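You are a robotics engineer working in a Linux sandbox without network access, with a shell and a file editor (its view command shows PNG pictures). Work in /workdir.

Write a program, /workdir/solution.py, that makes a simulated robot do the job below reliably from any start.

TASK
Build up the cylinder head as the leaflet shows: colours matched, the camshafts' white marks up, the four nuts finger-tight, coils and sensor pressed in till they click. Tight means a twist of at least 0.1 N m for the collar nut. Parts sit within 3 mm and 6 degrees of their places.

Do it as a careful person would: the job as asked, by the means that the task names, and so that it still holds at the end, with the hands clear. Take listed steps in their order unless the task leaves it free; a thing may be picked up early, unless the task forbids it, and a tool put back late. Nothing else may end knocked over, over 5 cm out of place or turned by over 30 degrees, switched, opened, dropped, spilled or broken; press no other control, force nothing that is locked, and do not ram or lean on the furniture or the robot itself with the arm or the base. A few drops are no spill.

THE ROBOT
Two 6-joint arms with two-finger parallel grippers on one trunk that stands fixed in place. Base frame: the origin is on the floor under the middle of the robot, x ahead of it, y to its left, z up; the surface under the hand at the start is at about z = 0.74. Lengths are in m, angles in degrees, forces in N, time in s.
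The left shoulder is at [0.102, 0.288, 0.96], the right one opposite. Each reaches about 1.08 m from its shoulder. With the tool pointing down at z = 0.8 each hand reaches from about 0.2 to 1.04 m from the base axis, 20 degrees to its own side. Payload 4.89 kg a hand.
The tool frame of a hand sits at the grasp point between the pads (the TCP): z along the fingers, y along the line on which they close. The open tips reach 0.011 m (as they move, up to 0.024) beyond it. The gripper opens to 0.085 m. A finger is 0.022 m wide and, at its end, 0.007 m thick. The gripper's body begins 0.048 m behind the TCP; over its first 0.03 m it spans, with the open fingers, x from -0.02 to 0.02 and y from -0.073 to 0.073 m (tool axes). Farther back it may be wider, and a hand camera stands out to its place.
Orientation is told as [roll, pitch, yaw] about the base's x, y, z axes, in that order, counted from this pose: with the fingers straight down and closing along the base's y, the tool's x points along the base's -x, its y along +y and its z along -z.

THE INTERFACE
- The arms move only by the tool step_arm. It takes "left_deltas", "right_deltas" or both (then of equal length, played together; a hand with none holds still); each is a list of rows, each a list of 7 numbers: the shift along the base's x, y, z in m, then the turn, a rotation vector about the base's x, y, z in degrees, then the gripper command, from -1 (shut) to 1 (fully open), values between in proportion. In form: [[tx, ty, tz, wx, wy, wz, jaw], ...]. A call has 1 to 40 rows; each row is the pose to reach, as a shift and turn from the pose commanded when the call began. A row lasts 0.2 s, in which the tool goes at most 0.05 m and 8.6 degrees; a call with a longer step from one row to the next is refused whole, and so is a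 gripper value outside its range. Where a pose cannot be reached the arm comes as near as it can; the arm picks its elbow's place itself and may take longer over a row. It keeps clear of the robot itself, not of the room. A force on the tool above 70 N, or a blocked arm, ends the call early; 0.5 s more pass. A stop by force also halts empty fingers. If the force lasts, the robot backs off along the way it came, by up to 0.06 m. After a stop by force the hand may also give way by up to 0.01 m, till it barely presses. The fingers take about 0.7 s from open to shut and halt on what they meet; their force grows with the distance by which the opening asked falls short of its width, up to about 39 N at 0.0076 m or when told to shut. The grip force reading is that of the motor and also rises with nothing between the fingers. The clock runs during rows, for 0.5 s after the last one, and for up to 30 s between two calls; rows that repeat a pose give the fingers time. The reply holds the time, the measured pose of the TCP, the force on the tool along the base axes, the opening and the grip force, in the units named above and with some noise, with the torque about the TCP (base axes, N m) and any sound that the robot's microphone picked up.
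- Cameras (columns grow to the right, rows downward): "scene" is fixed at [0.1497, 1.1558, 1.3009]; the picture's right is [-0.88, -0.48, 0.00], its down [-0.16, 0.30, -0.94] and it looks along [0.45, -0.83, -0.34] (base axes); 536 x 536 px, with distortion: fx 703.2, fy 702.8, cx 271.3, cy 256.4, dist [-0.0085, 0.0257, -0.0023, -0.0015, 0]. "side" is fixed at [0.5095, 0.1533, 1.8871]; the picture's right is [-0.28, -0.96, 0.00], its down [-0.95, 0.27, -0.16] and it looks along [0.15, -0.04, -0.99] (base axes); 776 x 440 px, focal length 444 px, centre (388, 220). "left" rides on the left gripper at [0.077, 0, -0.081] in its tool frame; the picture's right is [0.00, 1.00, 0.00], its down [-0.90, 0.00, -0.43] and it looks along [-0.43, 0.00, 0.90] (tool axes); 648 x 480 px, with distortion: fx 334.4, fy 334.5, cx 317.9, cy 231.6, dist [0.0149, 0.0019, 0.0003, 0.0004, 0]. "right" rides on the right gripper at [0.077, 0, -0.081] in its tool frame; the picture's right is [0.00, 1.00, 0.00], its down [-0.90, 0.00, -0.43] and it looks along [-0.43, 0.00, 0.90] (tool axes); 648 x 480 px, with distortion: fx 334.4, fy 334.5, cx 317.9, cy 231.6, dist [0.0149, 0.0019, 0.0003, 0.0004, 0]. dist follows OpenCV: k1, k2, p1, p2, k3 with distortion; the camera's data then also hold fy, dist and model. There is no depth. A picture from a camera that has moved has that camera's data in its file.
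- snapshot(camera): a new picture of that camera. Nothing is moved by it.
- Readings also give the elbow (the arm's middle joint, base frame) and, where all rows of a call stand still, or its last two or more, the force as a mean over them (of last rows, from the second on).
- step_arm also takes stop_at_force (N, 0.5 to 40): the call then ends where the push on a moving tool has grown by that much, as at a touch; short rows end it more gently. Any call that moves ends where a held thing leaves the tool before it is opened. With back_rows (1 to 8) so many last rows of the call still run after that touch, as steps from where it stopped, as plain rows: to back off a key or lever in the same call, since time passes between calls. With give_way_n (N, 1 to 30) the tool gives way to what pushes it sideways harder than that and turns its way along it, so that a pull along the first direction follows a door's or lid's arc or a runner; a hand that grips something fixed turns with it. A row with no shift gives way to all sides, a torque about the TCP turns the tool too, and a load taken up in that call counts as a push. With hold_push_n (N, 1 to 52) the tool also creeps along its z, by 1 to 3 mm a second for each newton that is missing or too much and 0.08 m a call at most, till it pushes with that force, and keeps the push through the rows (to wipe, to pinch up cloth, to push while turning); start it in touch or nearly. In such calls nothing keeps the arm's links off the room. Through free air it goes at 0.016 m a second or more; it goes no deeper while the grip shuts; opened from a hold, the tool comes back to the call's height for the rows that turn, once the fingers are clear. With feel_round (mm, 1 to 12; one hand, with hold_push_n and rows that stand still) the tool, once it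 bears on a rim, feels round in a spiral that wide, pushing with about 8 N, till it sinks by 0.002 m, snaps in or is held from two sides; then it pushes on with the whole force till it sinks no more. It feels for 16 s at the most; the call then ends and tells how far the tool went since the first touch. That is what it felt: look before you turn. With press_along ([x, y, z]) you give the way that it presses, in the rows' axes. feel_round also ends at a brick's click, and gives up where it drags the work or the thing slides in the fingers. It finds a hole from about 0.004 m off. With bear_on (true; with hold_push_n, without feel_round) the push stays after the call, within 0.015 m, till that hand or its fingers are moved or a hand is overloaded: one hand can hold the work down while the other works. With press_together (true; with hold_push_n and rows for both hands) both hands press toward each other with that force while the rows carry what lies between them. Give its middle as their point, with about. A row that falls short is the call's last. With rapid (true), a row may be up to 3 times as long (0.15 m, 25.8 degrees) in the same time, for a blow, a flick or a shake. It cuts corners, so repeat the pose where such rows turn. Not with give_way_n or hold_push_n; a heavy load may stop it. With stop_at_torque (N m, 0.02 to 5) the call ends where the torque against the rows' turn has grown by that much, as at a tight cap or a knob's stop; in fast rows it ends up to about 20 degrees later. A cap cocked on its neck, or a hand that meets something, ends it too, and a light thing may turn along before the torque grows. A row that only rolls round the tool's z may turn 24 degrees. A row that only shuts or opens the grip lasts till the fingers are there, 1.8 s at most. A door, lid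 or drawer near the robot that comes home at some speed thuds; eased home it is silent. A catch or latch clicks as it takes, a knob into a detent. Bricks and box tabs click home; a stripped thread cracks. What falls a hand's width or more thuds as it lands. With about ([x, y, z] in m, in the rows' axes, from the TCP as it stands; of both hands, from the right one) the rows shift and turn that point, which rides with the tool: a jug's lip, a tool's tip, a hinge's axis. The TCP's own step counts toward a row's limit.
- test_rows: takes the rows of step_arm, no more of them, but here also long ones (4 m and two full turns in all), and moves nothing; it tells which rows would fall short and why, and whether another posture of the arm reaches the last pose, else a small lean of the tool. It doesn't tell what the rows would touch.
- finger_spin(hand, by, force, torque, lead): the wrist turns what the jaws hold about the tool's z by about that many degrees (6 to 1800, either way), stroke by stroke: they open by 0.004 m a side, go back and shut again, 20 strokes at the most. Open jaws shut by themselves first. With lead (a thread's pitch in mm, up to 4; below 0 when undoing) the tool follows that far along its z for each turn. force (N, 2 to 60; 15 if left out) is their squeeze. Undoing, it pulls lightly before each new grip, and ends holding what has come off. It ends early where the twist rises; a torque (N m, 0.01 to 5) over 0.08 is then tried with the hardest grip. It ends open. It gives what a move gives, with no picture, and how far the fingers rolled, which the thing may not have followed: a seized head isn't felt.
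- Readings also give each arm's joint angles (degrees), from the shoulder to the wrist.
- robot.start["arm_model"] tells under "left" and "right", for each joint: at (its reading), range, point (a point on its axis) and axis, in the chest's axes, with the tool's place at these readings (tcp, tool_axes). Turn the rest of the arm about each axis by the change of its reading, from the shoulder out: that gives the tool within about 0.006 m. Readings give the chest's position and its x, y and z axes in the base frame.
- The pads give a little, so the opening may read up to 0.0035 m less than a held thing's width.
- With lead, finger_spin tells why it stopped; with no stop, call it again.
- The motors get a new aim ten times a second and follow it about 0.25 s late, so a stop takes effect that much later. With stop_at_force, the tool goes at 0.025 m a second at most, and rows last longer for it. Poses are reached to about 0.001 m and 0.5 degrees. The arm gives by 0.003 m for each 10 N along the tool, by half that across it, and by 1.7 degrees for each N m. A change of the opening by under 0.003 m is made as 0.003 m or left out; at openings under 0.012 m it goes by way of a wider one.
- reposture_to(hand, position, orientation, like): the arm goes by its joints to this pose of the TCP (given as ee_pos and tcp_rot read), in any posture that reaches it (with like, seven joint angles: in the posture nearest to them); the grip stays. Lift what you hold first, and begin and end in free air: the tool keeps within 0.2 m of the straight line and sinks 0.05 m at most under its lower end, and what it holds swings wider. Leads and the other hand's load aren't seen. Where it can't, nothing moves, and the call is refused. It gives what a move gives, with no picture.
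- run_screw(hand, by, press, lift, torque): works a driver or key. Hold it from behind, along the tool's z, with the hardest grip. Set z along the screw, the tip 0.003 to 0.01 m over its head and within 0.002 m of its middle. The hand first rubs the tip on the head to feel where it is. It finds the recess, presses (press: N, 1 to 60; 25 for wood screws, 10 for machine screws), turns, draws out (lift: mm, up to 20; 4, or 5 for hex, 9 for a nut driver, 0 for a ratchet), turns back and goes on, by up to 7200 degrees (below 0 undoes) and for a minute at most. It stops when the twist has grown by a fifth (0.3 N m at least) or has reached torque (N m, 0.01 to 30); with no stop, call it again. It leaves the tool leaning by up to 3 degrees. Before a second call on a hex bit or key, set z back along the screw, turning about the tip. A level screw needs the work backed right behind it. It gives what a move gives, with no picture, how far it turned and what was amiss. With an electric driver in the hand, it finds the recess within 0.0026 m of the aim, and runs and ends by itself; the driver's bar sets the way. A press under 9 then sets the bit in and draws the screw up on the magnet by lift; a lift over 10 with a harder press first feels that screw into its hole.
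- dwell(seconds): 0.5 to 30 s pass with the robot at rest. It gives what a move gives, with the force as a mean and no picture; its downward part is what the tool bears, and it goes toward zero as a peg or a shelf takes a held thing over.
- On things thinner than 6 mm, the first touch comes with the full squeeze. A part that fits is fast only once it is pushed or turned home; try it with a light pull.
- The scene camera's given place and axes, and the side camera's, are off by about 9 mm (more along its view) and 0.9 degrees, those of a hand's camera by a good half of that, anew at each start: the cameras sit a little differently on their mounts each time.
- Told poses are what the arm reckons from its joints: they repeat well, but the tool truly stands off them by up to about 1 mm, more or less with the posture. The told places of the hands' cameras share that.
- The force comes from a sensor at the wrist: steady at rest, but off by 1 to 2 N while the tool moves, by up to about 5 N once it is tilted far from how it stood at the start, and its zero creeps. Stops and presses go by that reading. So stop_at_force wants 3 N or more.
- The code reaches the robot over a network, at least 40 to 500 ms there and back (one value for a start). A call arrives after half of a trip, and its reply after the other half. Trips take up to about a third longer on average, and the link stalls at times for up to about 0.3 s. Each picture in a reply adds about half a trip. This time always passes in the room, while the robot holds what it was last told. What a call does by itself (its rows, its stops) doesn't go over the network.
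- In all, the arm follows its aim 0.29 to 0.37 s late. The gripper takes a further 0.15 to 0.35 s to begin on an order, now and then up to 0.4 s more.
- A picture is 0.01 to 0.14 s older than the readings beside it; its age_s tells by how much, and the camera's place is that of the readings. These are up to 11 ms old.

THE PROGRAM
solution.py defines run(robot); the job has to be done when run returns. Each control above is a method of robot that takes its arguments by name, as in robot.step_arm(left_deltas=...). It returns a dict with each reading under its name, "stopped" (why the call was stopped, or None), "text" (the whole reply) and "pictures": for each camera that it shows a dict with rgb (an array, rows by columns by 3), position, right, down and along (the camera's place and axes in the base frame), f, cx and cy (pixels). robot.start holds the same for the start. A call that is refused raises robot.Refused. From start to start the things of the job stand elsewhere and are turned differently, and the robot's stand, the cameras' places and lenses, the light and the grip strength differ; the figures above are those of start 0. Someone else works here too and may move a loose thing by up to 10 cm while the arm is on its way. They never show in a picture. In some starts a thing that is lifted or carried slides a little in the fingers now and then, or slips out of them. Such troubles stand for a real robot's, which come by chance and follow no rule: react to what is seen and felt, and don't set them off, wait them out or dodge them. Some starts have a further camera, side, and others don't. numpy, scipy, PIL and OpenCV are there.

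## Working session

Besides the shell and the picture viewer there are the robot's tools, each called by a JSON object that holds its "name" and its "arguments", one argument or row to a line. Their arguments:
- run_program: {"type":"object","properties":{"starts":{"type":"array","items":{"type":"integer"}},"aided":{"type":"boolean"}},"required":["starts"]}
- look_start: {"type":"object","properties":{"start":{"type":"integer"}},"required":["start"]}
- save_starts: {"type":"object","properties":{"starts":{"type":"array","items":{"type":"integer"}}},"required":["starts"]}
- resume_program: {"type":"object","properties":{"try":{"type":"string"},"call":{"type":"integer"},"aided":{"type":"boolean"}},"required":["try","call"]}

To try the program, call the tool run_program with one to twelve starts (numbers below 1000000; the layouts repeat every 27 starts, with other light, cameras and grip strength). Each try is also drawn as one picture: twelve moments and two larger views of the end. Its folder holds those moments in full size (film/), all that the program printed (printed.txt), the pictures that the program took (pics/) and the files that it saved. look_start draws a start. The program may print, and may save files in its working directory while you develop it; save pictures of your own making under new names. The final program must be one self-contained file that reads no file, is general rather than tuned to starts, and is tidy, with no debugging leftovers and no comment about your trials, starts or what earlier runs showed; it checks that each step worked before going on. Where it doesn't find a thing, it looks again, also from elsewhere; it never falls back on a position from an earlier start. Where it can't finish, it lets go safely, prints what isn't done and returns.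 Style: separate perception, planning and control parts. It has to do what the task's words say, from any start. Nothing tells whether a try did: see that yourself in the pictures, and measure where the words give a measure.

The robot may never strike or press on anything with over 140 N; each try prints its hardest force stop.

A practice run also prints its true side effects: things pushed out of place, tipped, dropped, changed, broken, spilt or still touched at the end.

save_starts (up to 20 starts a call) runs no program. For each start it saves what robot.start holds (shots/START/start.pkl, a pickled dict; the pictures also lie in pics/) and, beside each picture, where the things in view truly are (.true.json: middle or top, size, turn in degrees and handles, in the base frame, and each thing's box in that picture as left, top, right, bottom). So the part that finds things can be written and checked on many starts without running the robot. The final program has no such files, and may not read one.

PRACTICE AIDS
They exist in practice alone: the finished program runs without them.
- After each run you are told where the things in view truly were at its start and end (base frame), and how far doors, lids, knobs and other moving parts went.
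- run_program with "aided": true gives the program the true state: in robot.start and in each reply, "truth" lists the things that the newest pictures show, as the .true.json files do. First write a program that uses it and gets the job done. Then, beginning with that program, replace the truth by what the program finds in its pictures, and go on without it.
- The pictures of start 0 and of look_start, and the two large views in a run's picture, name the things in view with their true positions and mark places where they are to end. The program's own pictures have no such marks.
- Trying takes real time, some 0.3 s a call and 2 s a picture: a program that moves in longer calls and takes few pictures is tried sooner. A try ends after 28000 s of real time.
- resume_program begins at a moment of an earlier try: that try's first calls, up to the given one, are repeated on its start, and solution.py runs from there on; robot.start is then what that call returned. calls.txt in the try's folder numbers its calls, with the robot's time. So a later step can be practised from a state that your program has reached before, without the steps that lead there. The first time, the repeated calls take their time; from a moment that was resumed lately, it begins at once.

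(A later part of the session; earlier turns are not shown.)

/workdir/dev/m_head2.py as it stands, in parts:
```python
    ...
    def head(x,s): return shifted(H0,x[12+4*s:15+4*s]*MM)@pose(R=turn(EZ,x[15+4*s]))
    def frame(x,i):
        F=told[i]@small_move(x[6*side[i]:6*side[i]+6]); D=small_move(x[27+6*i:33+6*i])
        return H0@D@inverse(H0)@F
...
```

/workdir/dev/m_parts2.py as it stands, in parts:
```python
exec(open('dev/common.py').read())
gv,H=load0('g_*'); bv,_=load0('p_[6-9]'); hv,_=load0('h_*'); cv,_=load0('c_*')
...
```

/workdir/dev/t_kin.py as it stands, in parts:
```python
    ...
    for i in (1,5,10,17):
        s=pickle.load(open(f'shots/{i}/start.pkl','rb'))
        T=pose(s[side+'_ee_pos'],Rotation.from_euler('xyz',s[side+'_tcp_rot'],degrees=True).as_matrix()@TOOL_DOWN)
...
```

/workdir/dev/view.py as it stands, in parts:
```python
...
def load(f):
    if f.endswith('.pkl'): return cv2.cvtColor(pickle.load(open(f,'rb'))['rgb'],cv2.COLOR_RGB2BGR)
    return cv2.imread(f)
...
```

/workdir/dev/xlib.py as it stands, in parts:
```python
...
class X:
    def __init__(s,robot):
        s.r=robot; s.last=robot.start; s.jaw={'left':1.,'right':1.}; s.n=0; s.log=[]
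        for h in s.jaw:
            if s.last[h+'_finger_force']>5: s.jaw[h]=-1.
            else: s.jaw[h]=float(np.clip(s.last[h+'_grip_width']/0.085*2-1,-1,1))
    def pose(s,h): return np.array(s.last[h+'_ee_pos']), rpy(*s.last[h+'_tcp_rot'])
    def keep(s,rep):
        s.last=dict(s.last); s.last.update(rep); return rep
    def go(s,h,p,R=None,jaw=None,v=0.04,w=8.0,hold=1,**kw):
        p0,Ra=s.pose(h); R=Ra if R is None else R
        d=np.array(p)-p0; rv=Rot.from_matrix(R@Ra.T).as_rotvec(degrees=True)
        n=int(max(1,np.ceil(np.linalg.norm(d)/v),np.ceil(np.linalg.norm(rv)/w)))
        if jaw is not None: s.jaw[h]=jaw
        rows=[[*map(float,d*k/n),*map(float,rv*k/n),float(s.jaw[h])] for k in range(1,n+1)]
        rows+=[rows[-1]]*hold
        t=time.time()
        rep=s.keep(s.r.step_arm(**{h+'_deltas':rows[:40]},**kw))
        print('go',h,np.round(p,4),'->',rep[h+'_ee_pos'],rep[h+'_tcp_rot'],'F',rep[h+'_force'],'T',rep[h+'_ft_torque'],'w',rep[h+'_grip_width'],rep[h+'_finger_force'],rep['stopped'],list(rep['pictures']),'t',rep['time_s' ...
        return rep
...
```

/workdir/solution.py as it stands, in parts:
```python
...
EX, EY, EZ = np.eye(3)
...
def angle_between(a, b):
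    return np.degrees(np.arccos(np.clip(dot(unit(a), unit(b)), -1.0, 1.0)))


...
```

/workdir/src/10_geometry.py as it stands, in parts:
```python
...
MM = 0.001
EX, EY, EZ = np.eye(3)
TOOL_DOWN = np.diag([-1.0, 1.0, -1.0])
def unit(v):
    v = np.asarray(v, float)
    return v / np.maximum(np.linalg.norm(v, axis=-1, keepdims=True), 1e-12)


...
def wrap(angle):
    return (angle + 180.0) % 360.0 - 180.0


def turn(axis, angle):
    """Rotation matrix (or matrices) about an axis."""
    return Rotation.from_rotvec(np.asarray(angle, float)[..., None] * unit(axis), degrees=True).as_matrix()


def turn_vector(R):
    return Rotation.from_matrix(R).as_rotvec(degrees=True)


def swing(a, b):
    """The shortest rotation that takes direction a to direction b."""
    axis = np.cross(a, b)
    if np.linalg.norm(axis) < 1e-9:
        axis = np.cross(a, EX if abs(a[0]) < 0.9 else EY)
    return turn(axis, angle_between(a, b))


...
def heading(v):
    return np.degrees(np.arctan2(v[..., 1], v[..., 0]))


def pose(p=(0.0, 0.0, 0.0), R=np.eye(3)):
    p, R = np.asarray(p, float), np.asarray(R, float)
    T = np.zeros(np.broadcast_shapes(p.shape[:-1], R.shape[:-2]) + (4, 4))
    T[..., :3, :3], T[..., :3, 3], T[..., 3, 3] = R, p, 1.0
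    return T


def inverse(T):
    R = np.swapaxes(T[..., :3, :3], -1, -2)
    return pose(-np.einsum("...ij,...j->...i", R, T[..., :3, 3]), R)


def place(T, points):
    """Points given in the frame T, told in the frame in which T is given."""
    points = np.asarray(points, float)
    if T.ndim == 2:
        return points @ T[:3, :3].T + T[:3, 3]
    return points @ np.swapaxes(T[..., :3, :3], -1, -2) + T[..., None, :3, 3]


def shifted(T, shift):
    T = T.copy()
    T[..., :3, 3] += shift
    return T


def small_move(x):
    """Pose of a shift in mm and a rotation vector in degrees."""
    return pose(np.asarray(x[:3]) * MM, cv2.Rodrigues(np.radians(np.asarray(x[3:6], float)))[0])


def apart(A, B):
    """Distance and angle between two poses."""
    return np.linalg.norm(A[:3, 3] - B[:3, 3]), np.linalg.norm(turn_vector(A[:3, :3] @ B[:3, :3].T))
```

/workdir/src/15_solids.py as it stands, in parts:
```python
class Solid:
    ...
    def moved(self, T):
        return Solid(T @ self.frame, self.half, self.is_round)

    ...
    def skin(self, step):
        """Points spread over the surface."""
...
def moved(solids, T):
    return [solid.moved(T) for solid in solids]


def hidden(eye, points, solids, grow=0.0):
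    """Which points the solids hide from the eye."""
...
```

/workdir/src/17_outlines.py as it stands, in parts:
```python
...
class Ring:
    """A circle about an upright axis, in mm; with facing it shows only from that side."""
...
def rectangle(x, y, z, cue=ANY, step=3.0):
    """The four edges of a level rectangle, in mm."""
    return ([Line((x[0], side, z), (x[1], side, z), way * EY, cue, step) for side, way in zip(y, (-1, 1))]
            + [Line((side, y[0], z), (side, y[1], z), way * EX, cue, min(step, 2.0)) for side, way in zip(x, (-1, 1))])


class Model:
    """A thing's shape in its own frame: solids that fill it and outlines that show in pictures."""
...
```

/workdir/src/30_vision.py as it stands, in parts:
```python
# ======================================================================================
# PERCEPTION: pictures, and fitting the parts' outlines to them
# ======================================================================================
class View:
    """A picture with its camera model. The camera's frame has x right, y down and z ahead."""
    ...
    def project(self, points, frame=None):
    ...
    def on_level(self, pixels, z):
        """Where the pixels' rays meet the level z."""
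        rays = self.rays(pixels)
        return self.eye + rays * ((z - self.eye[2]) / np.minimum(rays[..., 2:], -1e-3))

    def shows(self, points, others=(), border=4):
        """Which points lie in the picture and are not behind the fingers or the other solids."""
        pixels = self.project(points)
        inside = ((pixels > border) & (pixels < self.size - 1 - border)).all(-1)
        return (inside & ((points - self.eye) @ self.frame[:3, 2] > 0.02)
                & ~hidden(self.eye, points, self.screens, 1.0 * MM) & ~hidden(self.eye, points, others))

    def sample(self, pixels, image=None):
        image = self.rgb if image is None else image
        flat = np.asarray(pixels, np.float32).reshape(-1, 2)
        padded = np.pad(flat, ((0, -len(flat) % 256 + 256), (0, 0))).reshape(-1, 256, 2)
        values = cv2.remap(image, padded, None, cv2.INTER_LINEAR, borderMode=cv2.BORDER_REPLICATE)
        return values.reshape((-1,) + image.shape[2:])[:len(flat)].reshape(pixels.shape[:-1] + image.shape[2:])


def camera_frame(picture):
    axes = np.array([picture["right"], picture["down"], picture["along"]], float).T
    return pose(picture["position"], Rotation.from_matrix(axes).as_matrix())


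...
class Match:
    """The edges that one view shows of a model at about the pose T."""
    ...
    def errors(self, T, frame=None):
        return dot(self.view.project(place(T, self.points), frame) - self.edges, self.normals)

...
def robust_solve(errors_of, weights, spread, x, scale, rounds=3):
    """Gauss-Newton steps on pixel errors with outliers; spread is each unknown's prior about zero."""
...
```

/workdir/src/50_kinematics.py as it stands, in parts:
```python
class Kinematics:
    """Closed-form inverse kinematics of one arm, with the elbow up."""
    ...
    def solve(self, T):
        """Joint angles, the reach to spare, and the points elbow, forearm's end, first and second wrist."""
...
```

View /workdir/pics/a.png

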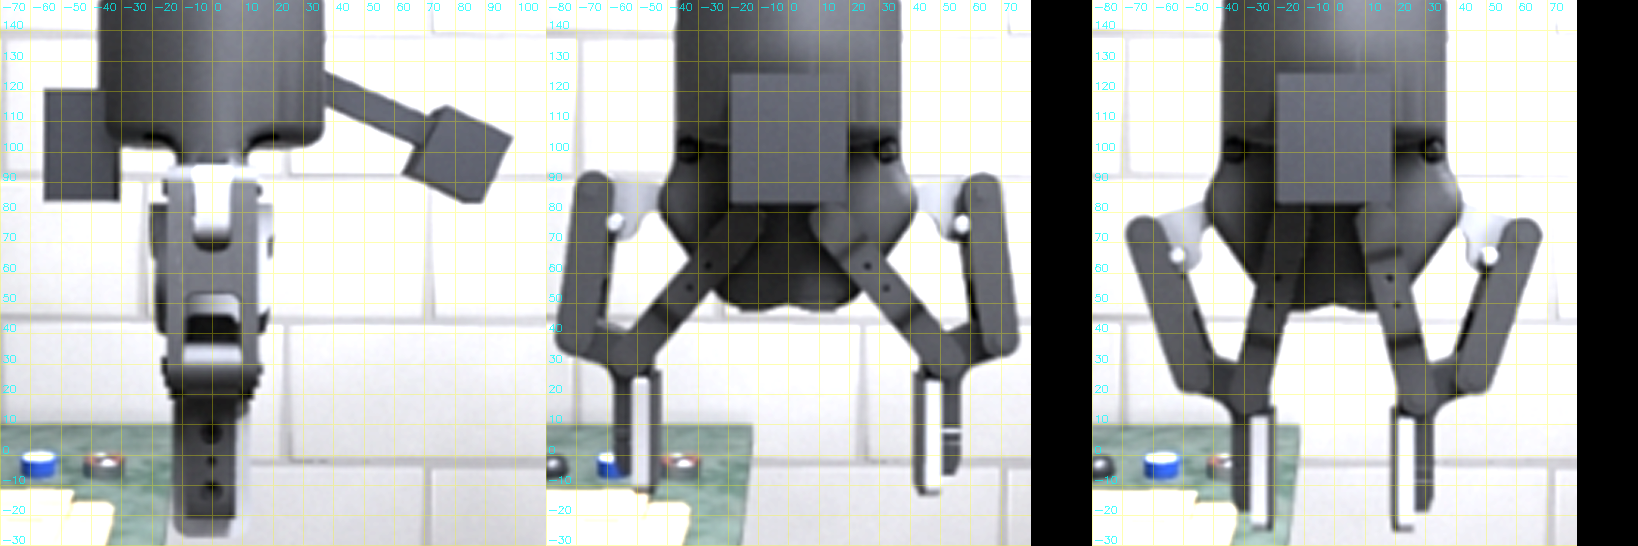

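View /workdir/pics/b.png

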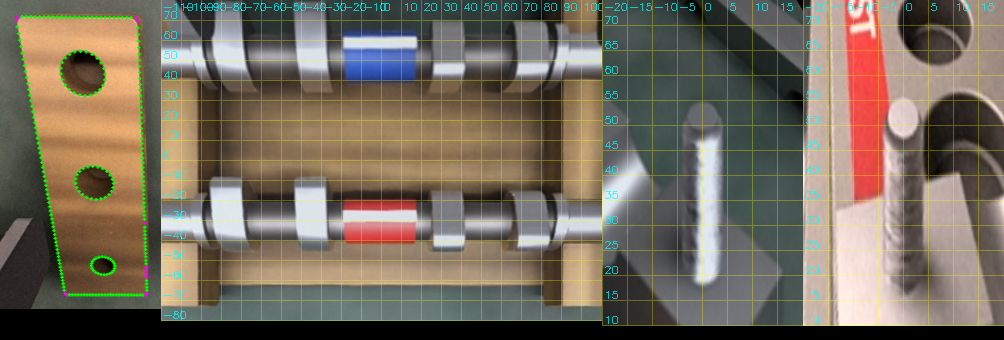

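```bash
cd /workdir; df -h . | tail -1
cat > src/20_things.py <<'E'
# ======================================================================================
# THE THINGS: shapes in mm, each in a frame of its own
# ======================================================================================

# The head's frame lies in the middle of its deck, x towards the sprockets, y towards the inlet.
DECK_HEIGHT = 66.0
WALL_TOP, BOSS_TOP, STUD_TOP = 22.5, 28.0, 52.0
ROW_Y = {"blue": 36.0, "red": -36.0}
BORE_X = (-62.0, 62.0, -28.0, 28.0)
WELL_X = (-45.0, 45.0)
WALL_X = (-90.0, 90.0)
STUD_Y = (60.0, -60.0)
LABEL_Y = 62.0
CUE = {"blue": BLUE, "red": RED}


def saddle_walls(foot, top):
    """The two end walls of the head or of the cradle, with their slots for the camshafts."""
    solids, outlines = [], []
    for x in WALL_X:
        solids.append(box((x - 10, x + 10), (-73, 73), (foot, top - 9)))
        for y in ((-73.2, -45), (-27, 27), (45, 73.2)):
            solids.append(box((x - 10, x + 10), y, (top - 9, top)))
            outlines += rectangle((x - 9.9, x + 9.9), y, top, step=5.0)
    return solids, outlines


def head_model():
    solids, outlines = saddle_walls(0, WALL_TOP)
    solids += [box((-100, 100), (-73, 73), (-DECK_HEIGHT, -0.6)), box((-107, 107), (-82, 82), (-DECK_HEIGHT, -9)),
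               box((-123, 123), (-62, 62), (-DECK_HEIGHT, 11 - DECK_HEIGHT)), rod(12.2, 0, BOSS_TOP)]
    solids += [bar((x, -89, -33), (x, 89, -33), 19) for x in WELL_X]
    solids += [rod(4, WALL_TOP, STUD_TOP, x, y) for x in WALL_X for y in STUD_Y]
    for colour, radius in (("blue", 14.45), ("red", 13.05)):
        middle = np.sign(ROW_Y[colour]) * LABEL_Y
        outlines += [Ring(radius, -0.5, DARK, x, ROW_Y[colour], 20) for x in BORE_X]
        outlines += rectangle((-69.85, 69.85), (middle - 5.93, middle + 5.93), 0.5, CUE[colour], 3.5)
    outlines += [Ring(10.47, -0.5, DARK, x, count=20) for x in WELL_X]
    return Model(solids, outlines + [Ring(12.2, BOSS_TOP), Ring(8.05, BOSS_TOP - 0.2, DARK, count=16)])


HEAD = head_model()
DECK_SPOTS = np.array([(x, y, 0) for x in (-45, -8, 0, 8, 45) for y in (-50, -18, 18, 50)], float) * MM

FINGER_OPEN = 0.0853


def fingertip(opening):
    """How far the fingertips stand beyond the TCP at this opening."""
    return (np.sqrt(57.5 ** 2 - (opening / MM / 2 - 5.7) ** 2) - 33.0) * MM


def hand_solids(opening):
    """The hand in its tool frame: its fingertips, its linkages and its body."""
    half, tip = opening / MM / 2, fingertip(opening) / MM
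    crank = np.arcsin(37 / 57.5) - np.arcsin((half - 5.7) / 57.5) - 0.117
    tips, links = [], []
    for side in (-1, 1):
        knuckle = (0, side * (30.6 + 31.7 * np.cos(crank)), -83.5 + 31.7 * np.sin(crank))
        tips += [box((-11, 11), (side * half, side * (half + 7.5)), (tip - 37.5, tip)),
                 box((-9, 9), (side * (half + 7.5), side * (half + 14.5)), (tip - 37.5, tip - 5))]
        links += [box((-14, 14), (side * (half + 1), side * (half + 20)), (tip - 50, tip - 37.5)),
                  bar((0, side * (half + 25), tip - 44), knuckle, 15, 8),
                  bar((0, side * (half + 7.5), tip - 44), (0, side * 13, -77), 19, 6)]
    body = [box((-20, 20), (-26, 26), (-64, -48)), box((-20, 20), (-46, 46), (-102, -64)), rod(39, -200, -101),
            box((-57, -30), (-19, 19), (-122, -83)), bar((87, 0, -111), (76, 0, -87), 15, 16)]
    return tips, links, body


E
cat > src/52_collision.py <<'E'
class Body:
    """Clusters of surface points that ride with the tool, each with the gap it wants to keep."""

    CLUSTER = 16

    def __init__(self, groups):
        clusters, gaps = [], []
        for solids, step, gap in groups:
            pending = [solid.skin(step) for solid in solids]
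            while pending:
                points = pending.pop()
                if len(points) > self.CLUSTER:
                    order = np.argsort(points[:, np.argmax(np.ptp(points, axis=0))], kind="stable")
                    pending += np.array_split(points[order], 2)
                else:
                    clusters.append(np.resize(points, (self.CLUSTER, 3)))
                    gaps.append(gap)
        self.points, self.gaps = np.array(clusters), np.array(gaps)
        self.centres = self.points.mean(1)
        self.radii = np.linalg.norm(self.points - self.centres[:, None], axis=-1).max(1)

    def clearance(self, poses, obstacles, cap=8 * MM):
        """For each tool pose, the room left beyond the wanted gaps, told up to cap."""
        result = np.full(len(poses), cap)
        centres = place(poses, self.centres)
        extent = np.max(np.linalg.norm(self.centres, axis=1) + self.radii + self.gaps)
        for obstacle in obstacles:
            near = np.flatnonzero((result > -5 * MM) & (obstacle.distance(poses[:, :3, 3]) < extent + cap))
            if len(near):
                rows, clusters = np.nonzero(obstacle.distance(centres[near]) - self.radii - self.gaps < cap)
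                distances = obstacle.distance(place(poses[near[rows]], self.points[clusters]))
                np.minimum.at(result, near[rows], distances.min(-1, initial=1.0) - self.gaps[clusters])
        return result


def hand_body(opening, load=(), load_gap=0.0):
    tips, links, body = hand_solids(opening)
    return Body([(tips, 4.5 * MM, 0.8 * MM), (links, 8 * MM, 2.5 * MM), (body, 11 * MM, 5 * MM),
                 (load, 7 * MM, load_gap)])


def lean_and_spin(R):
    """A tool orientation as its lean from straight down (a rotation vector) and its spin about the vertical."""
    lean = swing(-EZ, R[:3, 2])
    return turn_vector(lean), heading((lean.T @ R[:3, :3] @ TOOL_DOWN)[:, 0])


def tool_rotation(lean, spin):
    return Rotation.from_rotvec(lean, degrees=True).as_matrix() @ turn(EZ, spin) @ TOOL_DOWN


def glide(A, B, long_way=False, step=0.04, turn_step=7.0):
    """Poses from A (left out) to B along a straight line, starting and ending gently."""
    (lean_a, spin_a), (lean_b, spin_b) = lean_and_spin(A), lean_and_spin(B)
    spin = wrap(spin_b - spin_a)
    spin -= 360.0 * np.sign(spin) * long_way
    rows = max(np.linalg.norm(B[:3, 3] - A[:3, 3]) / step,
               np.hypot(np.linalg.norm(lean_b - lean_a), 1.15 * spin) / turn_step)
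    speeds = np.ones(1) if rows < 0.3 else np.r_[0.5, np.ones(int(np.ceil(rows)) - 1), 0.5]
    share = np.cumsum(speeds)[:, None] / speeds.sum()
    return pose(A[:3, 3] + share * (B[:3, 3] - A[:3, 3]),
                tool_rotation(lean_a + share * (lean_b - lean_a), spin_a + share[:, 0] * spin))


class Planner:
    """Finds poses and ways that one arm can take among the obstacles."""

    WRIST_RADIUS = 0.075

    def __init__(self, kinematics):
        self.kinematics = kinematics

    def reaches(self, poses, spare=6 * MM):
        joints, left, _ = self.kinematics.solve(poses)
        limits = self.kinematics.limits
        inside = ((joints > limits[:, 0] + 4) & (joints < limits[:, 1] - 4)).all(-1)
        return inside & (left > spare) & (left < 0.5) & (np.abs(joints[..., 4] - 90) < 66)

    def clearance(self, poses, body, obstacles, cap=8 * MM):
        """Room round the hand, its load and the wrist at each pose."""
        joints = self.kinematics.solve(poses)[2]
        links = np.concatenate([joints, (joints[:, 1:] + joints[:, :-1]) / 2], axis=1)
        result = body.clearance(poses, obstacles, cap)
        for obstacle in obstacles:
            if obstacle.frame[2, 3] + obstacle.radius > links[..., 2].min(initial=9.0) - self.WRIST_RADIUS - cap:
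                result = np.minimum(result, obstacle.distance(links).min(-1) - self.WRIST_RADIUS)
        return result

    def drawn_in(self, poses, spare=12 * MM):
        """The poses, drawn towards the shoulder where they lie out of reach."""
        for _ in range(3):
            lack = np.maximum(spare - self.kinematics.solve(poses)[1], 0.0)
            inward = unit((self.kinematics.shoulder - poses[..., :3, 3]) * [1, 1, 0])
            poses = shifted(poses, 1.1 * lack[..., None] * inward)
        return poses

    def leg(self, A, B):
        """A straight way from A to B on which the wrist turns the way that its stop allows, or None."""
        spare = min(12 * MM, *self.kinematics.solve(np.array([A, B]))[1])
        for long_way in (False, True):
            poses = self.drawn_in(glide(A, B, long_way), spare)
            joints = self.kinematics.solve(np.concatenate([A[None], poses]))[0]
            if np.abs(np.diff(joints, axis=0)).max() < 60 and np.abs(joints[:, 5]).max() < 174.5:
                return poses
        return None

    def way(self, A, B, body, obstacles):
        """The lowest way from A to B that keeps well clear, going up, across and down if need be; or None."""
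        ends = self.clearance(np.array([A, B]), body, obstacles, 0.02)
        low = min(A[2, 3], B[2, 3])
        for height in (None, *np.arange(max(A[2, 3], B[2, 3]), low + 0.4, 0.035)):
            stops = [A, B]
            if height is not None:
                stops[1:1] = [self.drawn_in(shifted(T, (height - T[2, 3]) * EZ)) for T in (A, B) if height > T[2, 3] + MM]
            legs = [self.leg(a, b) for a, b in zip(stops, stops[1:])]
            if any(leg is None for leg in legs):
                continue
            poses = np.concatenate(legs)
            checked = halved(halved(np.concatenate([A[None], poses])))
            gone = np.linalg.norm(checked[:, None, :3, 3] - np.array([A[:3, 3], B[:3, 3]]), axis=-1)
            wanted = np.minimum(np.min(ends - 1.5 * MM + np.maximum(gone - 0.04, 0) / 6, axis=1), 0.012)
            if (self.clearance(checked, body, obstacles, 0.02) >= wanted).all():
                return poses
        return None


def halved(poses):
    """A way with a further pose in the middle of each step."""
    middles = (poses[1:] + poses[:-1]) / 2
    middles[:, :3, :3] = Rotation.from_matrix(middles[:, :3, :3]).as_matrix()
    result = np.empty((2 * len(poses) - 1, 4, 4))
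    result[::2], result[1::2] = poses, middles
    return result


E
cat > src/60_arm.py <<'E'
# ======================================================================================
# CONTROL: one arm with its gripper and camera
# ======================================================================================

class Trouble(Exception):
    """A step did not work as planned."""


class Arm:
    def __init__(self, robot, side):
        self.robot, self.side = robot, side
        self.kinematics = Kinematics(robot.start, side)
        self.planner = Planner(self.kinematics)
        self.take_in(robot.start)
        self.asked = self.opening
        self.mount = inverse(self.pose) @ camera_frame(robot.start["pictures"][side])
        self.gains = np.ones(3)
        self.calibrated = False
        self.load = []

    def take_in(self, reply):
        def reading(name):
            return np.array(reply[f"{self.side}_{name}"], float)
        self.pose = pose(reading("ee_pos"), Rotation.from_euler("xyz", reading("tcp_rot"), degrees=True).as_matrix() @ TOOL_DOWN)
        self.force, self.torque = reading("force"), reading("ft_torque")
        self.opening = float(np.clip(reading("grip_width"), 0.0, FINGER_OPEN))
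        self.reply = reply
        return reply

    def follow(self, poses, opening=None, hold=0, **options):
        """Moves through the poses, one to a row. Gives the reason if the motion was stopped."""
        if opening is not None:
            self.asked = opening
        jaw = float(np.clip(2 * self.asked / FINGER_OPEN - 1, -1, 1))
        poses = np.concatenate([poses, np.repeat(poses[-1:], hold, axis=0)])
        while len(poses):
            turns = turn_vector(poses[:, :3, :3] @ self.pose[:3, :3].T)
            count = min(40, *np.flatnonzero(np.linalg.norm(turns, axis=1) > 165) + 1, len(poses))
            rows = np.column_stack([poses[:, :3, 3] - self.pose[:3, 3], turns, np.full(len(poses), jaw)])
            reply = self.take_in(self.robot.step_arm(**{f"{self.side}_deltas": rows[:count].tolist()}, **options))
            poses = poses[count:]
            if reply["stopped"]:
                return reply["stopped"]
            if len(poses) and not np.less(apart(self.pose, poses[0]), (0.049, 8.5)).all():
                return "the arm fell short"
        return None

    def slide(self, target, step=0.03, **options):
        return self.follow(glide(self.pose, target, step=step), **options)

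    def settle(self, target, within=0.25 * MM):
        """Takes out what is left of the distance to the target."""
        for _ in range(3):
            distance, angle = apart(self.pose, target)
            if (distance < within and angle < 0.25) or self.slide(target, hold=1):
                break

    def grip(self, opening):
        self.follow(self.pose[None], opening)

    def body(self):
        return hand_body(max(self.opening, self.asked), self.load, 3 * MM)

    def solids(self):
        """The room that this arm takes up, for the other one to keep out of."""
        points = [self.kinematics.shoulder, *self.kinematics.solve(self.pose)[2], self.pose[:3, 3]]
        return [bar((a - 0.07 * unit(b - a)) / MM, (b + 0.07 * unit(b - a)) / MM, 100) for a, b in zip(points, points[1:])]

    def look(self):
        picture = self.robot.snapshot(camera=self.side)["pictures"][self.side]
        tips, links, _ = hand_solids(self.opening)
        view = View(picture, self.pose @ self.mount, self.gains, moved(tips + links, self.pose))
        view.tool = self.pose
        return view


E
cat > src/34_head.py <<'E'
def hue_and_saturation(rgb):
    hsv = cv2.cvtColor(np.asarray(rgb, np.float32).reshape(-1, 1, 3), cv2.COLOR_RGB2HSV).reshape(rgb.shape)
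    return hsv[..., 0], hsv[..., 1] * hsv[..., 2] / (hsv[..., 2] + 12.0)


def blobs(mask, least=6):
    """The pixel lists of a mask's connected regions."""
    count, labels, stats, _ = cv2.connectedComponentsWithStats(mask.astype(np.uint8))
    found = []
    for label in np.flatnonzero(stats[1:, 4] >= least) + 1:
        left, top, width, height = stats[label, :4]
        rows, columns = np.nonzero(labels[top:top + height, left:left + width] == label)
        found.append(np.stack([columns + left, rows + top], -1).astype(float))
    return found


def label_strips(view, hue, level):
    """Middle, direction and length of each strip of this hue that may be one of the head's labels."""
    hues, saturation = hue_and_saturation(view.rgb)
    mask = (np.abs(wrap(hues - hue)) < 22) & (saturation > 0.38)
    pieces = [view.on_level(pixels, level)[:, :2] for pixels in blobs(mask, 12)]
    joined = [np.vstack([a, b]) for i, a in enumerate(pieces) for b in pieces[:i]
              if np.linalg.norm(a.mean(0) - b.mean(0)) < 0.12]
    strips = []
    for points in pieces + joined:
        middle, (length, width), angle = cv2.minAreaRect(np.float32(points / MM))
        if length < width:
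            length, width, angle = width, length, angle + 90
        if 110 < length < 175 and width < 24:
            strips.append((np.r_[middle, level / MM] * MM, angle, length))
    return strips


def level_moves(T):
    """The poses that lie shifted from T and turned about the vertical."""
    return lambda x: pose(T[:3, 3] + x[:3] * MM, turn(EZ, x[3]) @ T[:3, :3])


def find_head(view, level):
    """The head's pose from its blue and red labels, or None. level is about the deck's height."""
    fits = []
    for blue, blue_angle, _ in label_strips(view, 222, level):
        for red, red_angle, _ in label_strips(view, 358, level):
            scale = 2 * LABEL_Y * MM / np.linalg.norm(blue - red)
            yaw = heading(blue - red) - 90
            if 0.8 < scale < 1.25 and all(abs(wrap(2 * (angle - yaw))) < 24 for angle in (blue_angle, red_angle)):
                guess = pose(view.eye + scale * ((blue + red) / 2 - view.eye), turn(EZ, yaw))
                fits.append(Fit([view], HEAD, level_moves(guess), (10, 10, 10, 5), (5, 4, 3, 2)))
    return max((fit for fit in fits if fit.quality > 0.3), key=lambda fit: fit.support, default=None)


def white_balance(views, head):
    """The colour gains under which the head's deck looks grey."""
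    spots = place(head, DECK_SPOTS)
    colours = np.concatenate([view.sample(view.project(spots), view.raw)[view.shows(spots, moved(HEAD.solids, head))]
                              for view in views]).astype(float)
    colours = colours[(colours.max(1) < 245) & (colours.min(1) > 30)]
    if len(colours) < 5:
        return np.ones(3)
    return np.median(colours.mean(1, keepdims=True) / colours, axis=0)


def calibrate(views, mount, head):
    """The camera's true place on the hand and the head's pose, from views of the head out of many directions."""
    seen = []
    for view in views:
        start = find_head(view, head[2, 3])
        start = start.pose if start else head
        fit = Fit([view], HEAD, lambda x: start @ small_move(x), (8, 8, 8, 2, 2, 2), (5, 3, 2))
        if fit.quality > 0.45 and fit.support > 120:
            seen.append(Match(view, HEAD, fit.pose, 2))
    if len(seen) < 4:
        return None
    head_of = level_moves(head)

    def errors_of(x):
        return np.concatenate([match.errors(head_of(x[6:]), match.view.tool @ mount @ small_move(x)) for match in seen])

    x, weights = np.zeros(10), np.concatenate([match.weights for match in seen])
    for scale in (30.0, 4.0, 1.5, 0.9):
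        x, _ = robust_solve(errors_of, weights, (8, 8, 8, 1, 1, 1, 20, 20, 20, 5), x, scale, 2)
    if np.median(np.abs(errors_of(x))) > 0.6:
        return None
    return mount @ small_move(x), head_of(x[6:])


E
cat > dev/harness.py <<'E'


# ---- development harness ----
import pickle as _pk, time as _tm, traceback as _tb
np.set_printoptions(precision=2, suppress=True, linewidth=220)
_LOG = open('log.txt', 'w'); _REC = []; _T0 = _tm.time(); _NOW = [0.0, 0]
def log(*a): print(f'[{_NOW[1]:3d} {_NOW[0]:6.1f}]', *a, file=_LOG, flush=True)
class _Robot:
    def __init__(s, r): s._r = r; s.start = r.start; s.Refused = r.Refused; s.truth = r.start.get('truth')
    def __getattr__(s, name):
        f = getattr(s._r, name)
        def call(**kw):
            rep = f(**kw); _NOW[1] += 1; _NOW[0] = rep.get('time_s', _NOW[0]); s.last = rep; s.truth = rep.get('truth') or s.truth
            if name not in ('snapshot', 'test_rows'):
                h = kw.get('hand') or ('left' if 'left_deltas' in kw else 'right')
                extra = [l for l in rep['text'].split('\n') if not l.startswith(('time_s', 'left_', 'right_', 'chest', 'left joints', 'right joints'))]
                rows = kw.get(h + '_deltas')
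                log('    .', name, h[0], len(rows) if rows else '', {k: (np.round(v, 2).tolist()) for k, v in kw.items() if 'deltas' not in k and k != 'hand'} or '', (np.array(rep[h + '_ee_pos']) * 1000).round(1), np.array(rep[h + '_tcp_rot']), 'F', np.array(rep[h + '_force']), 'w', round(rep[h + '_grip_width'] * 1000, 1), rep[h + '_finger_force'], ' | '.join(extra))
            return rep
        return call
_look = Arm.look
def _look2(self):
    v = _look(self); t = self.robot.last['taken']; v.index = len(_REC)
    _REC.append(dict(taken=t, side=self.side, tool=self.pose, opening=self.opening, mount=self.mount, gains=self.gains, call=_NOW[1]))
    _pk.dump(_REC, open('rec.pkl', 'wb')); log('    . look', self.side, v.index)
    return v
Arm.look = _look2
_run = run
def run(robot):
    try: _run(_Robot(robot))
    except Exception:
        log(_tb.format_exc()); print(_tb.format_exc()[-600:])
    log('real time', round(_tm.time() - _T0), 'cpu', round(_tm.process_time()))
E
cat > dev/t_head.py <<'E'
exec(open('dev/common.py').read())
for i in range(29):
    s=pickle.load(open(f'shots/{i}/start.pkl','rb')); o=[]
    for c,p in s['pictures'].items():
        f=find_head(View(p),0.806)
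        if f: o.append(f'{c} {f.pose[:3,3]*1000} {heading(f.pose[:3,0]):.0f} q{f.quality:.2f}'.replace('  ',' '))
    print(i,' | '.join(o[:2]),len(o))
E
time python3 dev/t_head.py; python3 -c "
import pickle;print(pickle.load(open('runs/004_start0/h_left_0.pkl','rb')).keys())"; grep -n "^taken" -A1 runs/003_start0/printed.txt | cut -c1-200
```

```text
/dev/vda        252G  1.7G   80G   2% /
0 scene [773.11 52.65 823.72] -90 q0.74 | side [765.02 19.13 803.13] -90 q0.84 2
1 right [712.28 26.91 805.28] -90 q0.79 | left [717.22 23.46 806.36] -90 q0.86 3
2 side [761.83 -15.54 814.5 ] -90 q0.83 1
3 side [ 777.22 -122.94 807.16] -90 q0.87 1
4 scene [799.21 -87.67 816.3 ] -90 q0.67 | side [817.34 -73.56 821.45] -90 q0.80 2
5 right [713.43 -26.37 802.63] -90 q0.78 | left [708.64 -26.53 813.19] -90 q0.71 3
6 scene [729.39 -3.72 777.9 ] -90 q0.77 | right [713.72 -27.59 811.91] -90 q0.87 4
7 side [763.98 -77.68 805.74] -90 q0.89 1
8 scene [770.81 -34.4 827.09] -91 q0.75 | side [761.9 -28.72 808.45] -90 q0.82 2
9 scene [702.45 44.46 785.48] -89 q0.74 | side [727.73 25.38 812.18] -90 q0.90 2
10 scene [ 562.7 -524.86 838.87] -134 q0.69 | side [ 570.19 -530.44 820.72] -136 q0.88 2
11 right [714.86 32.36 811.17] -90 q0.76 | side [725.07 16.86 813.43] -90 q0.90 2
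12 side [759.3 -31.22 819.67] -89 q0.89 1
13 scene [716.06 17.71 824.73] -90 q0.77 | right [713.76 27.64 796.84] -90 q0.79 3
14 side [815.04 37.4 811.27] -90 q0.84 1
15 side [815.77 26.09 820.06] -90 q0.85 1
16 right [717.68 22.39 809.12] -90 q0.84 | side [703.7  28.72 808.4 ] -90 q0.84 2
17 scene [ 479.21 -236.61 814.72] -90 q0.71 | right [ 472.42 -224.08 796.32] -90 q0.84 3
18 scene [ 783.62 -123.85 828.01] -91 q0.66 | right [ 762.98 -127.66 806.85] -90 q0.90 3
19 side [811.45 -20.02 800.24] -90 q0.89 1
20 side [818.56 -28.9 814.03] -89 q0.90 1
21 scene [816.78 -80.77 812.66] -90 q0.74 | right [809.5 -78.78 803.94] -90 q0.67 3
22 scene [710.2  14.68 793.66] -91 q0.68 | side [713.07 16.56 808.66] -90 q0.83 2
23 side [816.84 21.6 813.33] -90 q0.88 1
24 right [ 710.53 -126.47 807.07] -90 q0.79 | left [ 714.69 -123.38 803.3 ] -90 q0.86 3
25 side [816.16 -22.14 813.06] -89 q0.84 1
26 right [666.53 -29.59 814.34] -90 q0.91 | side [668.94 -14.34 818.24] -90 q0.84 2
27 side [754.23 24.35 808.49] -90 q0.86 1
28 right [715.34 19.5 808.82] -91 q0.78 | left [720.09 25.55 804.52] -90 q0.90 3
dict_keys(['position', 'right', 'down', 'along', 'f', 'cx', 'cy', 'fy', 'dist', 'model', 'age_s', 'rgb', 'p', 'R', 'w', 'truth', 'cam'])
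26:taken dict_keys(['stopped', 'text', 'taken', 'truth', 'pictures'])
27-go left [0.9208 0.12   1.0275] -> [0.9215, 0.1199, 1.0275] [0.0, -29.4, 0.1] F [-1.3, 1.0, -0.2] T [-0.16, -0.09, -0.06] w 0.0853 0.2 None [] t 7.3 0.95
real	0m3.579s
user	0m3.585s
sys	0m0.515s
```

```bash
cd /workdir; cat > src/54_views.py <<'E'
def orientations(leans, spin_step=20):
    """Tool orientations with each of these leans, in eight directions, and with spins all round."""
    vectors = [lean * turn(EZ, way) @ EX for lean in leans for way in range(0, 360, 45 if lean else 360)]
    spins = np.arange(-180.0, 180.0, spin_step)
    return tool_rotation(np.repeat(vectors, len(spins), axis=0), np.tile(spins, len(vectors)))


VIEW_TURNS = orientations((0, 14, 28, 42))
VIEW_AIM = unit([0.0, -0.12, 1.0])


def best_view(arm, target, distances, obstacles, slant=10.0, wrist=None, avoid=()):
    """The tool pose from which the arm's camera best sees the target, and its cost; or None.

    slant is the wanted angle of the view from the vertical, wrist the wanted angle of the last
    joint, and avoid lists camera places that the view should differ from.
    """
    turns = np.tile(VIEW_TURNS, (len(distances), 1, 1))
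    distance = np.repeat(distances, len(VIEW_TURNS))
    sight = turns @ arm.mount[:3, :3] @ VIEW_AIM
    eyes = target - sight * distance[:, None]
    poses = pose(eyes - turns @ arm.mount[:3, 3], turns)
    wrists = arm.kinematics.solve(poses)[0][:, 5]
    wanted = arm.kinematics.solve(arm.pose)[0][5] if wrist is None else wrist
    cost = (np.abs(angle_between(sight, -EZ) - slant) / 10 + angle_between(turns[:, :, 2], -EZ) / 40
            + np.abs(wrists - wanted) / (120 if wrist is None else 15) + np.abs(distance - distances[0]) / 0.04)
    for eye in avoid:
        cost += np.maximum(30 - angle_between(sight, target - eye), 0) / 4
    order = [i for i in np.argsort(cost) if True]
    order = np.array(order)[arm.planner.reaches(poses[order], 15 * MM)]
    body = arm.body()
    for batch in np.array_split(order, len(order) // 40 + 1):
        for i in batch[arm.planner.clearance(poses[batch], body, obstacles, 0.02) > 0.012] if len(batch) else ():
            if not hidden(eyes[i], (target - 0.02 * sight[i])[None], [s for s in obstacles if s.distance(target) > 0]).any():
                return poses[i], cost[i]
    return None


E
sed -i 's/    order = \[i for i in np.argsort(cost) if True\]/    order = np.argsort(cost)/; s/order = np.array(order)\[arm/order = order[arm/' src/54_views.py
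cat > dev/boot.py <<'E'
class Job:
    def __init__(self, robot):
        self.robot = robot
        self.arms = [Arm(robot, side) for side in ("left", "right")]
        self.table = 0.74
        self.ground = [box((-2000, 2000), (-2000, 2000), (0, 1015))]
        self.active = None

    def obstacles(self, arm):
        return self.ground + [s for other in self.arms if other is not arm for s in other.solids()]

    def travel(self, arm, target, hold=1):
        way = arm.planner.way(arm.pose, target, arm.body(), self.obstacles(arm))
        if way is None:
            raise Trouble("no way")
        stopped = arm.follow(way, hold=hold)
        if stopped or apart(arm.pose, target)[0] > 4 * MM:
            raise Trouble(f"stopped {stopped} {apart(arm.pose, target)}")

    def park(self, arm):
        out = np.sign(arm.kinematics.shoulder[1])
        self.travel(arm, pose(arm.kinematics.shoulder + [0.36, 0.03 * out, 0.2], turn(EZ, 20 * out) @ TOOL_DOWN), 0)

    def use(self, arm):
        if self.active is not arm and self.active is not None:
            self.park(self.active)
        self.active = arm


def run(robot):
    job = Job(robot)
    fits = [find_head(View(p), 0.806) for c, p in robot.start["pictures"].items()]
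    head = max((f for f in fits if f), key=lambda f: f.support).pose
    head[2, 3] = 0.806
    for arm in job.arms: job.park(arm)
    spots = [place(head, np.array([x, y, -DECK_HEIGHT]) * MM) for x, y in ((-280, -80), (-280, 170), (0, 150), (0, -100), (280, -80), (280, 170))]
    plan = []
    for spot in spots:
        options = [(best_view(arm, spot, (0.42, 0.46, 0.5), job.ground, 5), arm) for arm in job.arms]
        options = [(v[1] + 3 * np.linalg.norm(spot - arm.kinematics.shoulder), arm) for v, arm in options if v]
        plan.append((spot, min(options, key=lambda o: o[0])[1]))
    views = []
    for arm in job.arms:
        for spot, a in plan:
            if a is arm:
                job.use(arm)
                T, c = best_view(arm, spot, (0.42, 0.46, 0.5), job.obstacles(arm), 5)
                log('survey', arm.side, c); job.travel(arm, T); views.append(arm.look())
    fits = [find_head(v, 0.806) for v in views]
    log([None if f is None else (f.pose[:3, 3] * 1000, round(f.quality, 2)) for f in fits])
    head = max((f for f in fits if f), key=lambda f: f.support).pose
    job.ground = moved([box((-2000, 2000), (-2000, 2000), (-500, 55)), box((-2000, 2000), (190, 2000), (-500, 210))], head)
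    cal = {}
    for arm in job.arms[::-1]:
        seen = []
        for wrist, slant in ((-150, 15), (-90, 42), (-30, 20), (25, 45), (85, 15), (145, 35)):
            v = best_view(arm, head[:3, 3], (0.21, 0.25, 0.3), job.ground, slant, wrist)
            if v:
                job.use(arm); log('cal', arm.side, v[1]); job.travel(arm, v[0]); seen.append(arm.look())
        if not seen: continue
        r = calibrate(seen, arm.mount, head)
        if r:
            D = inverse(arm.mount) @ r[0]; log(arm.side, 'mount', D[:3, 3] * 1000, turn_vector(D[:3, :3]), 'head', r[1][:3, 3] * 1000, heading(r[1][:3, 0]))
            cal[arm.side] = (r[0], r[1], white_balance([View(dict(rgb=v.raw, f=v.focal[0], fy=v.focal[1], cx=v.centre[0], cy=v.centre[1], dist=v.dist, position=v.eye, right=EX, down=EY, along=EZ), v.tool @ r[0], screens=v.screens) for v in seen], r[1]))
        else: log(arm.side, 'calibration failed')
    _pk.dump(cal, open('cal.pkl', 'wb'))
E
cat src/*.py dev/boot.py dev/harness.py > solution.py; python3 -m py_compile solution.py
```

```text
(no output)
```

{"name": "run_program", "arguments": {
  "starts": [0,10]
}}

```text
start 0: the program ran to its end; ended at 87 s after 42 calls; force stops 0; side effects: none; picture: runs/005_start0/film.png
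truly, at the start (base frame, m): red-dot tappet middle [0.651, 0.185, 0.752], turned 75.0 degrees; red-dot tappet middle [0.661, 0.016, 0.752], turned 11.0 degrees; red-dot tappet middle [0.622, 0.405, 0.752], turned 56.0 degrees; red-dot tappet middle [0.704, 0.218, 0.752], turned -57.0 degrees; red-band camshaft middle [0.783, 0.305, 0.771], turned -89.0 degrees; blue-dot tappet middle [0.682, 0.331, 0.752], turned 171.0 degrees; blue-dot tappet middle [0.593, 0.116, 0.752], turned -51.0 degrees; blue-dot tappet middle [0.635, -0.077, 0.752], turned -2.0 degrees; blue-dot tappet middle [0.626, 0.353, 0.752], turned -116.0 degrees; blue-band camshaft middle [0.855, 0.306, 0.771], turned -89.0 degrees; bearing bridge middle [0.79, -0.2, 0.75], turned -98.0 degrees; bearing bridge middle [1.009, -0.29, 0.75], turned 139.0 degrees; collar nut middle [0.636, -0.193, 0.747], turned -139.0 degrees; collar nut middle [0.925, 0.041, 0.747], turned -25.0 degrees; collar nut middle [0.932, -0.07, 0.747], turned -103.0 degrees; collar nut middle [0.87, -0.365, 0.747], turned -38.0 degrees
truly, at the end (base frame, m): red-dot tappet middle [0.651, 0.185, 0.752], turned 75.0 degrees; red-dot tappet middle [0.661, 0.016, 0.752], turned 11.0 degrees; red-dot tappet middle [0.622, 0.405, 0.752], turned 56.0 degrees; red-dot tappet middle [0.704, 0.218, 0.752], turned -57.0 degrees; red-band camshaft middle [0.783, 0.305, 0.771], turned -89.0 degrees; blue-dot tappet middle [0.682, 0.331, 0.752], turned 171.0 degrees; blue-dot tappet middle [0.593, 0.116, 0.752], turned -51.0 degrees; blue-dot tappet middle [0.635, -0.077, 0.752], turned -2.0 degrees; blue-dot tappet middle [0.626, 0.353, 0.752], turned -116.0 degrees; blue-band camshaft middle [0.855, 0.306, 0.771], turned -89.0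 degrees; bearing bridge middle [0.79, -0.2, 0.75], turned -98.0 degrees; bearing bridge middle [1.009, -0.29, 0.75], turned 139.0 degrees; collar nut middle [0.636, -0.193, 0.747], turned -139.0 degrees; collar nut middle [0.925, 0.041, 0.747], turned -25.0 degrees; collar nut middle [0.932, -0.07, 0.747], turned -103.0 degrees; collar nut middle [0.87, -0.365, 0.747], turned -38.0 degrees

start 10: the program ran to its end; ended at 85 s after 41 calls; force stops 0; side effects: none; picture: runs/005_start10/film.png
truly, at the start (base frame, m): red-dot tappet middle [0.638, -0.138, 0.752], turned -131.0 degrees; red-dot tappet middle [0.592, -0.33, 0.752], turned 116.0 degrees; red-dot tappet middle [0.524, -0.346, 0.752], turned -35.0 degrees; red-dot tappet middle [0.662, -0.389, 0.752], turned 66.0 degrees; red-band camshaft middle [0.819, -0.4, 0.771], turned -136.0 degrees; blue-dot tappet middle [0.829, -0.26, 0.752], turned 165.0 degrees; blue-dot tappet middle [0.692, -0.197, 0.752], turned 84.0 degrees; blue-dot tappet middle [0.752, -0.553, 0.752], turned -133.0 degrees; blue-dot tappet middle [0.741, -0.606, 0.752], turned 132.0 degrees; blue-band camshaft middle [0.749, -0.239, 0.759], turned 42.0 degrees; bearing bridge middle [0.393, -0.522, 0.75], turned -61.0 degrees; bearing bridge middle [0.537, -0.722, 0.75], turned -73.0 degrees; collar nut middle [0.689, -0.553, 0.747], turned -96.0 degrees; collar nut middle [0.287, -0.786, 0.747], turned 54.0 degrees; collar nut middle [0.468, -0.418, 0.747], turned -48.0 degrees; collar nut middle [0.193, -0.621, 0.747], turned 14.0 degrees
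truly, at the end (base frame, m): red-dot tappet middle [0.638, -0.138, 0.752], turned -131.0 degrees; red-dot tappet middle [0.592, -0.33, 0.752], turned 116.0 degrees; red-dot tappet middle [0.524, -0.346, 0.752], turned -35.0 degrees; red-dot tappet middle [0.662, -0.389, 0.752], turned 66.0 degrees; red-band camshaft middle [0.819, -0.4, 0.771], turned -136.0 degrees; blue-dot tappet middle [0.829, -0.26, 0.752], turned 165.0 degrees; blue-dot tappet middle [0.692, -0.197, 0.752], turned 84.0 degrees; blue-dot tappet middle [0.752, -0.553, 0.752], turned -133.0 degrees; blue-dot tappet middle [0.741, -0.606, 0.752], turned 132.0 degrees; blue-band camshaft middle [0.749, -0.239, 0.759], turned 42.0 degrees; bearing bridge middle [0.393, -0.522, 0.75], turned -61.0 degrees; bearing bridge middle [0.537, -0.722, 0.75], turned -73.0 degrees; collar nut middle [0.689, -0.553, 0.747], turned -96.0 degrees; collar nut middle [0.287, -0.786, 0.747], turned 54.0 degrees; collar nut middle [0.468, -0.418, 0.747], turned -48.0 degrees; collar nut middle [0.193, -0.621, 0.747], turned 14.0 degrees
```

```bash
cd /workdir; grep -v "\. look" runs/005_start0/log.txt | cut -c1-170 | sed -n '1,6p;22,30p'; grep -v "    \." runs/005_start0/log.txt | tail -12 | cut -c1-200; grep -v "    \." runs/005_start10/log.txt | tail -14| cut -c1-200; python3 -c "
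import pickle;print(pickle.load(open('runs/005_start0/rec.pkl','rb'))[0]['taken'])"; ls runs/005_start0/pics | grep png | tr '\n' ' '
```

```text
[  1    1.8]     . step_arm l 5  [ 419.2  450.3 1159.7] [ 0.   0.1 20. ] F [ 0.1  0.  -0.1] w 85.3 0.2 
[  2    4.4]     . step_arm r 9  [ 419.4 -449.4 1159.7] [  0.2   0.2 -19.9] F [-0.1  0.2  0.4] w 85.3 0.2 
[  2    4.4] survey left 0.42307365230762045
[  3    7.4]     . step_arm l 11  [ 705.7  298.  1060.4] [ 0.  14.1  0.1] F [-0.3 -0.6 -0.4] w 85.3 0.0 
[  4    7.4] survey left 1.3741690446100991
[  5    9.6]     . step_arm l 7  [ 877.2  298.2 1056.3] [ 0.2 -0.2  0.2] F [ 0.  -0.1 -0.4] w 85.3 0.0 
[ 20   42.2] cal right 0.4460044674466768
[ 21   45.2]     . step_arm r 11  [750.2  55.3 927.2] [-13.7   3.5  59.6] F [-0.3 -0.3  1.2] w 85.3 0.1 
[ 22   45.2] cal right 0.9065694258408139
[ 23   48.7]     . step_arm r 13  [720.4  26.6 920.8] [  0.4 -27.8  -0.3] F [-0.8 -0.1  1. ] w 85.3 0.1 
[ 24   48.7] cal right 0.5408776124233828
[ 25   52.2]     . step_arm r 13  [770.7  19.8 930.8] [  0.   0. -60.] F [-0.2  0.3  0.2] w 85.3 0.1 
[ 26   52.2] cal right 0.9414174511167948
[ 27   55.7]     . step_arm r 13  [762.2  48.3 929.6] [   6.8  -12.1 -120.6] F [-0.4 -0.2  1. ] w 85.3 0.1 
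[ 28   55.7] right mount [-0.32 -0.31  2.64] [-0.41  0.01 -0.02] head [764.22  25.45 805.44] -90.01080562173621
[ 22   45.2] cal right 0.9065694258408139
[ 24   48.7] cal right 0.5408776124233828
[ 26   52.2] cal right 0.9414174511167948
[ 28   55.7] right mount [-0.32 -0.31  2.64] [-0.41  0.01 -0.02] head [764.22  25.45 805.44] -90.01080562173621
[ 29   60.9] cal left 0.8697352511123044
[ 32   69.3] cal left 1.1783437633710876
[ 34   73.6] cal left 0.6814770077623657
[ 36   76.7] cal left 1.0941997058375357
[ 38   80.1] cal left 0.7855210436825706
[ 40   83.6] cal left 0.7137569650005089
[ 42   87.0] left mount [2.36 3.01 7.81] [ 0.47 -0.37  0.26] head [765.71  25.76 806.64] -90.317359163317
[ 42   87.0] real time 51 cpu 3
[ 17   35.5] cal right 1.0623650622372922
[ 19   39.6] cal right 0.3429790771106449
[ 21   42.5] cal right 1.3170421711588491
[ 23   45.4] cal right 0.6496191067107288
[ 25   49.5] cal right 0.8554878773074908
[ 27   52.5] right mount [ 0.33  2.15 -4.92] [0.42 0.12 0.02] head [ 559.1  -522.94  805.56] -135.09067684576235
[ 28   59.2] cal left 3.483517745811927
[ 31   68.5] cal left 2.553803906359538
[ 33   71.8] cal left 5.395201312410028
[ 35   75.2] cal left 3.1763242787288863
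[ 37   78.6] cal left 4.351537776351714
[ 39   82.0] cal left 2.801526210826462
[ 41   84.9] left mount [-3.84 -2.11 -6.09] [ 0.27  0.16 -0.27] head [ 558.66 -523.13  805.88] -134.99129719858638
[ 41   84.9] real time 50 cpu 3

000_left.png 000_right.png 000_scene.png 000_side.png 005_left.png 007_left.png 010_left.png 012_left.png 016_right.png 019_right.png 023_right.png 026_right.png 028_right.png 031_right.png 033_right.png 036_right.png 042_left.png 045_left.png 047_left.png 050_left.png 052_left.png 055_left.png 
```

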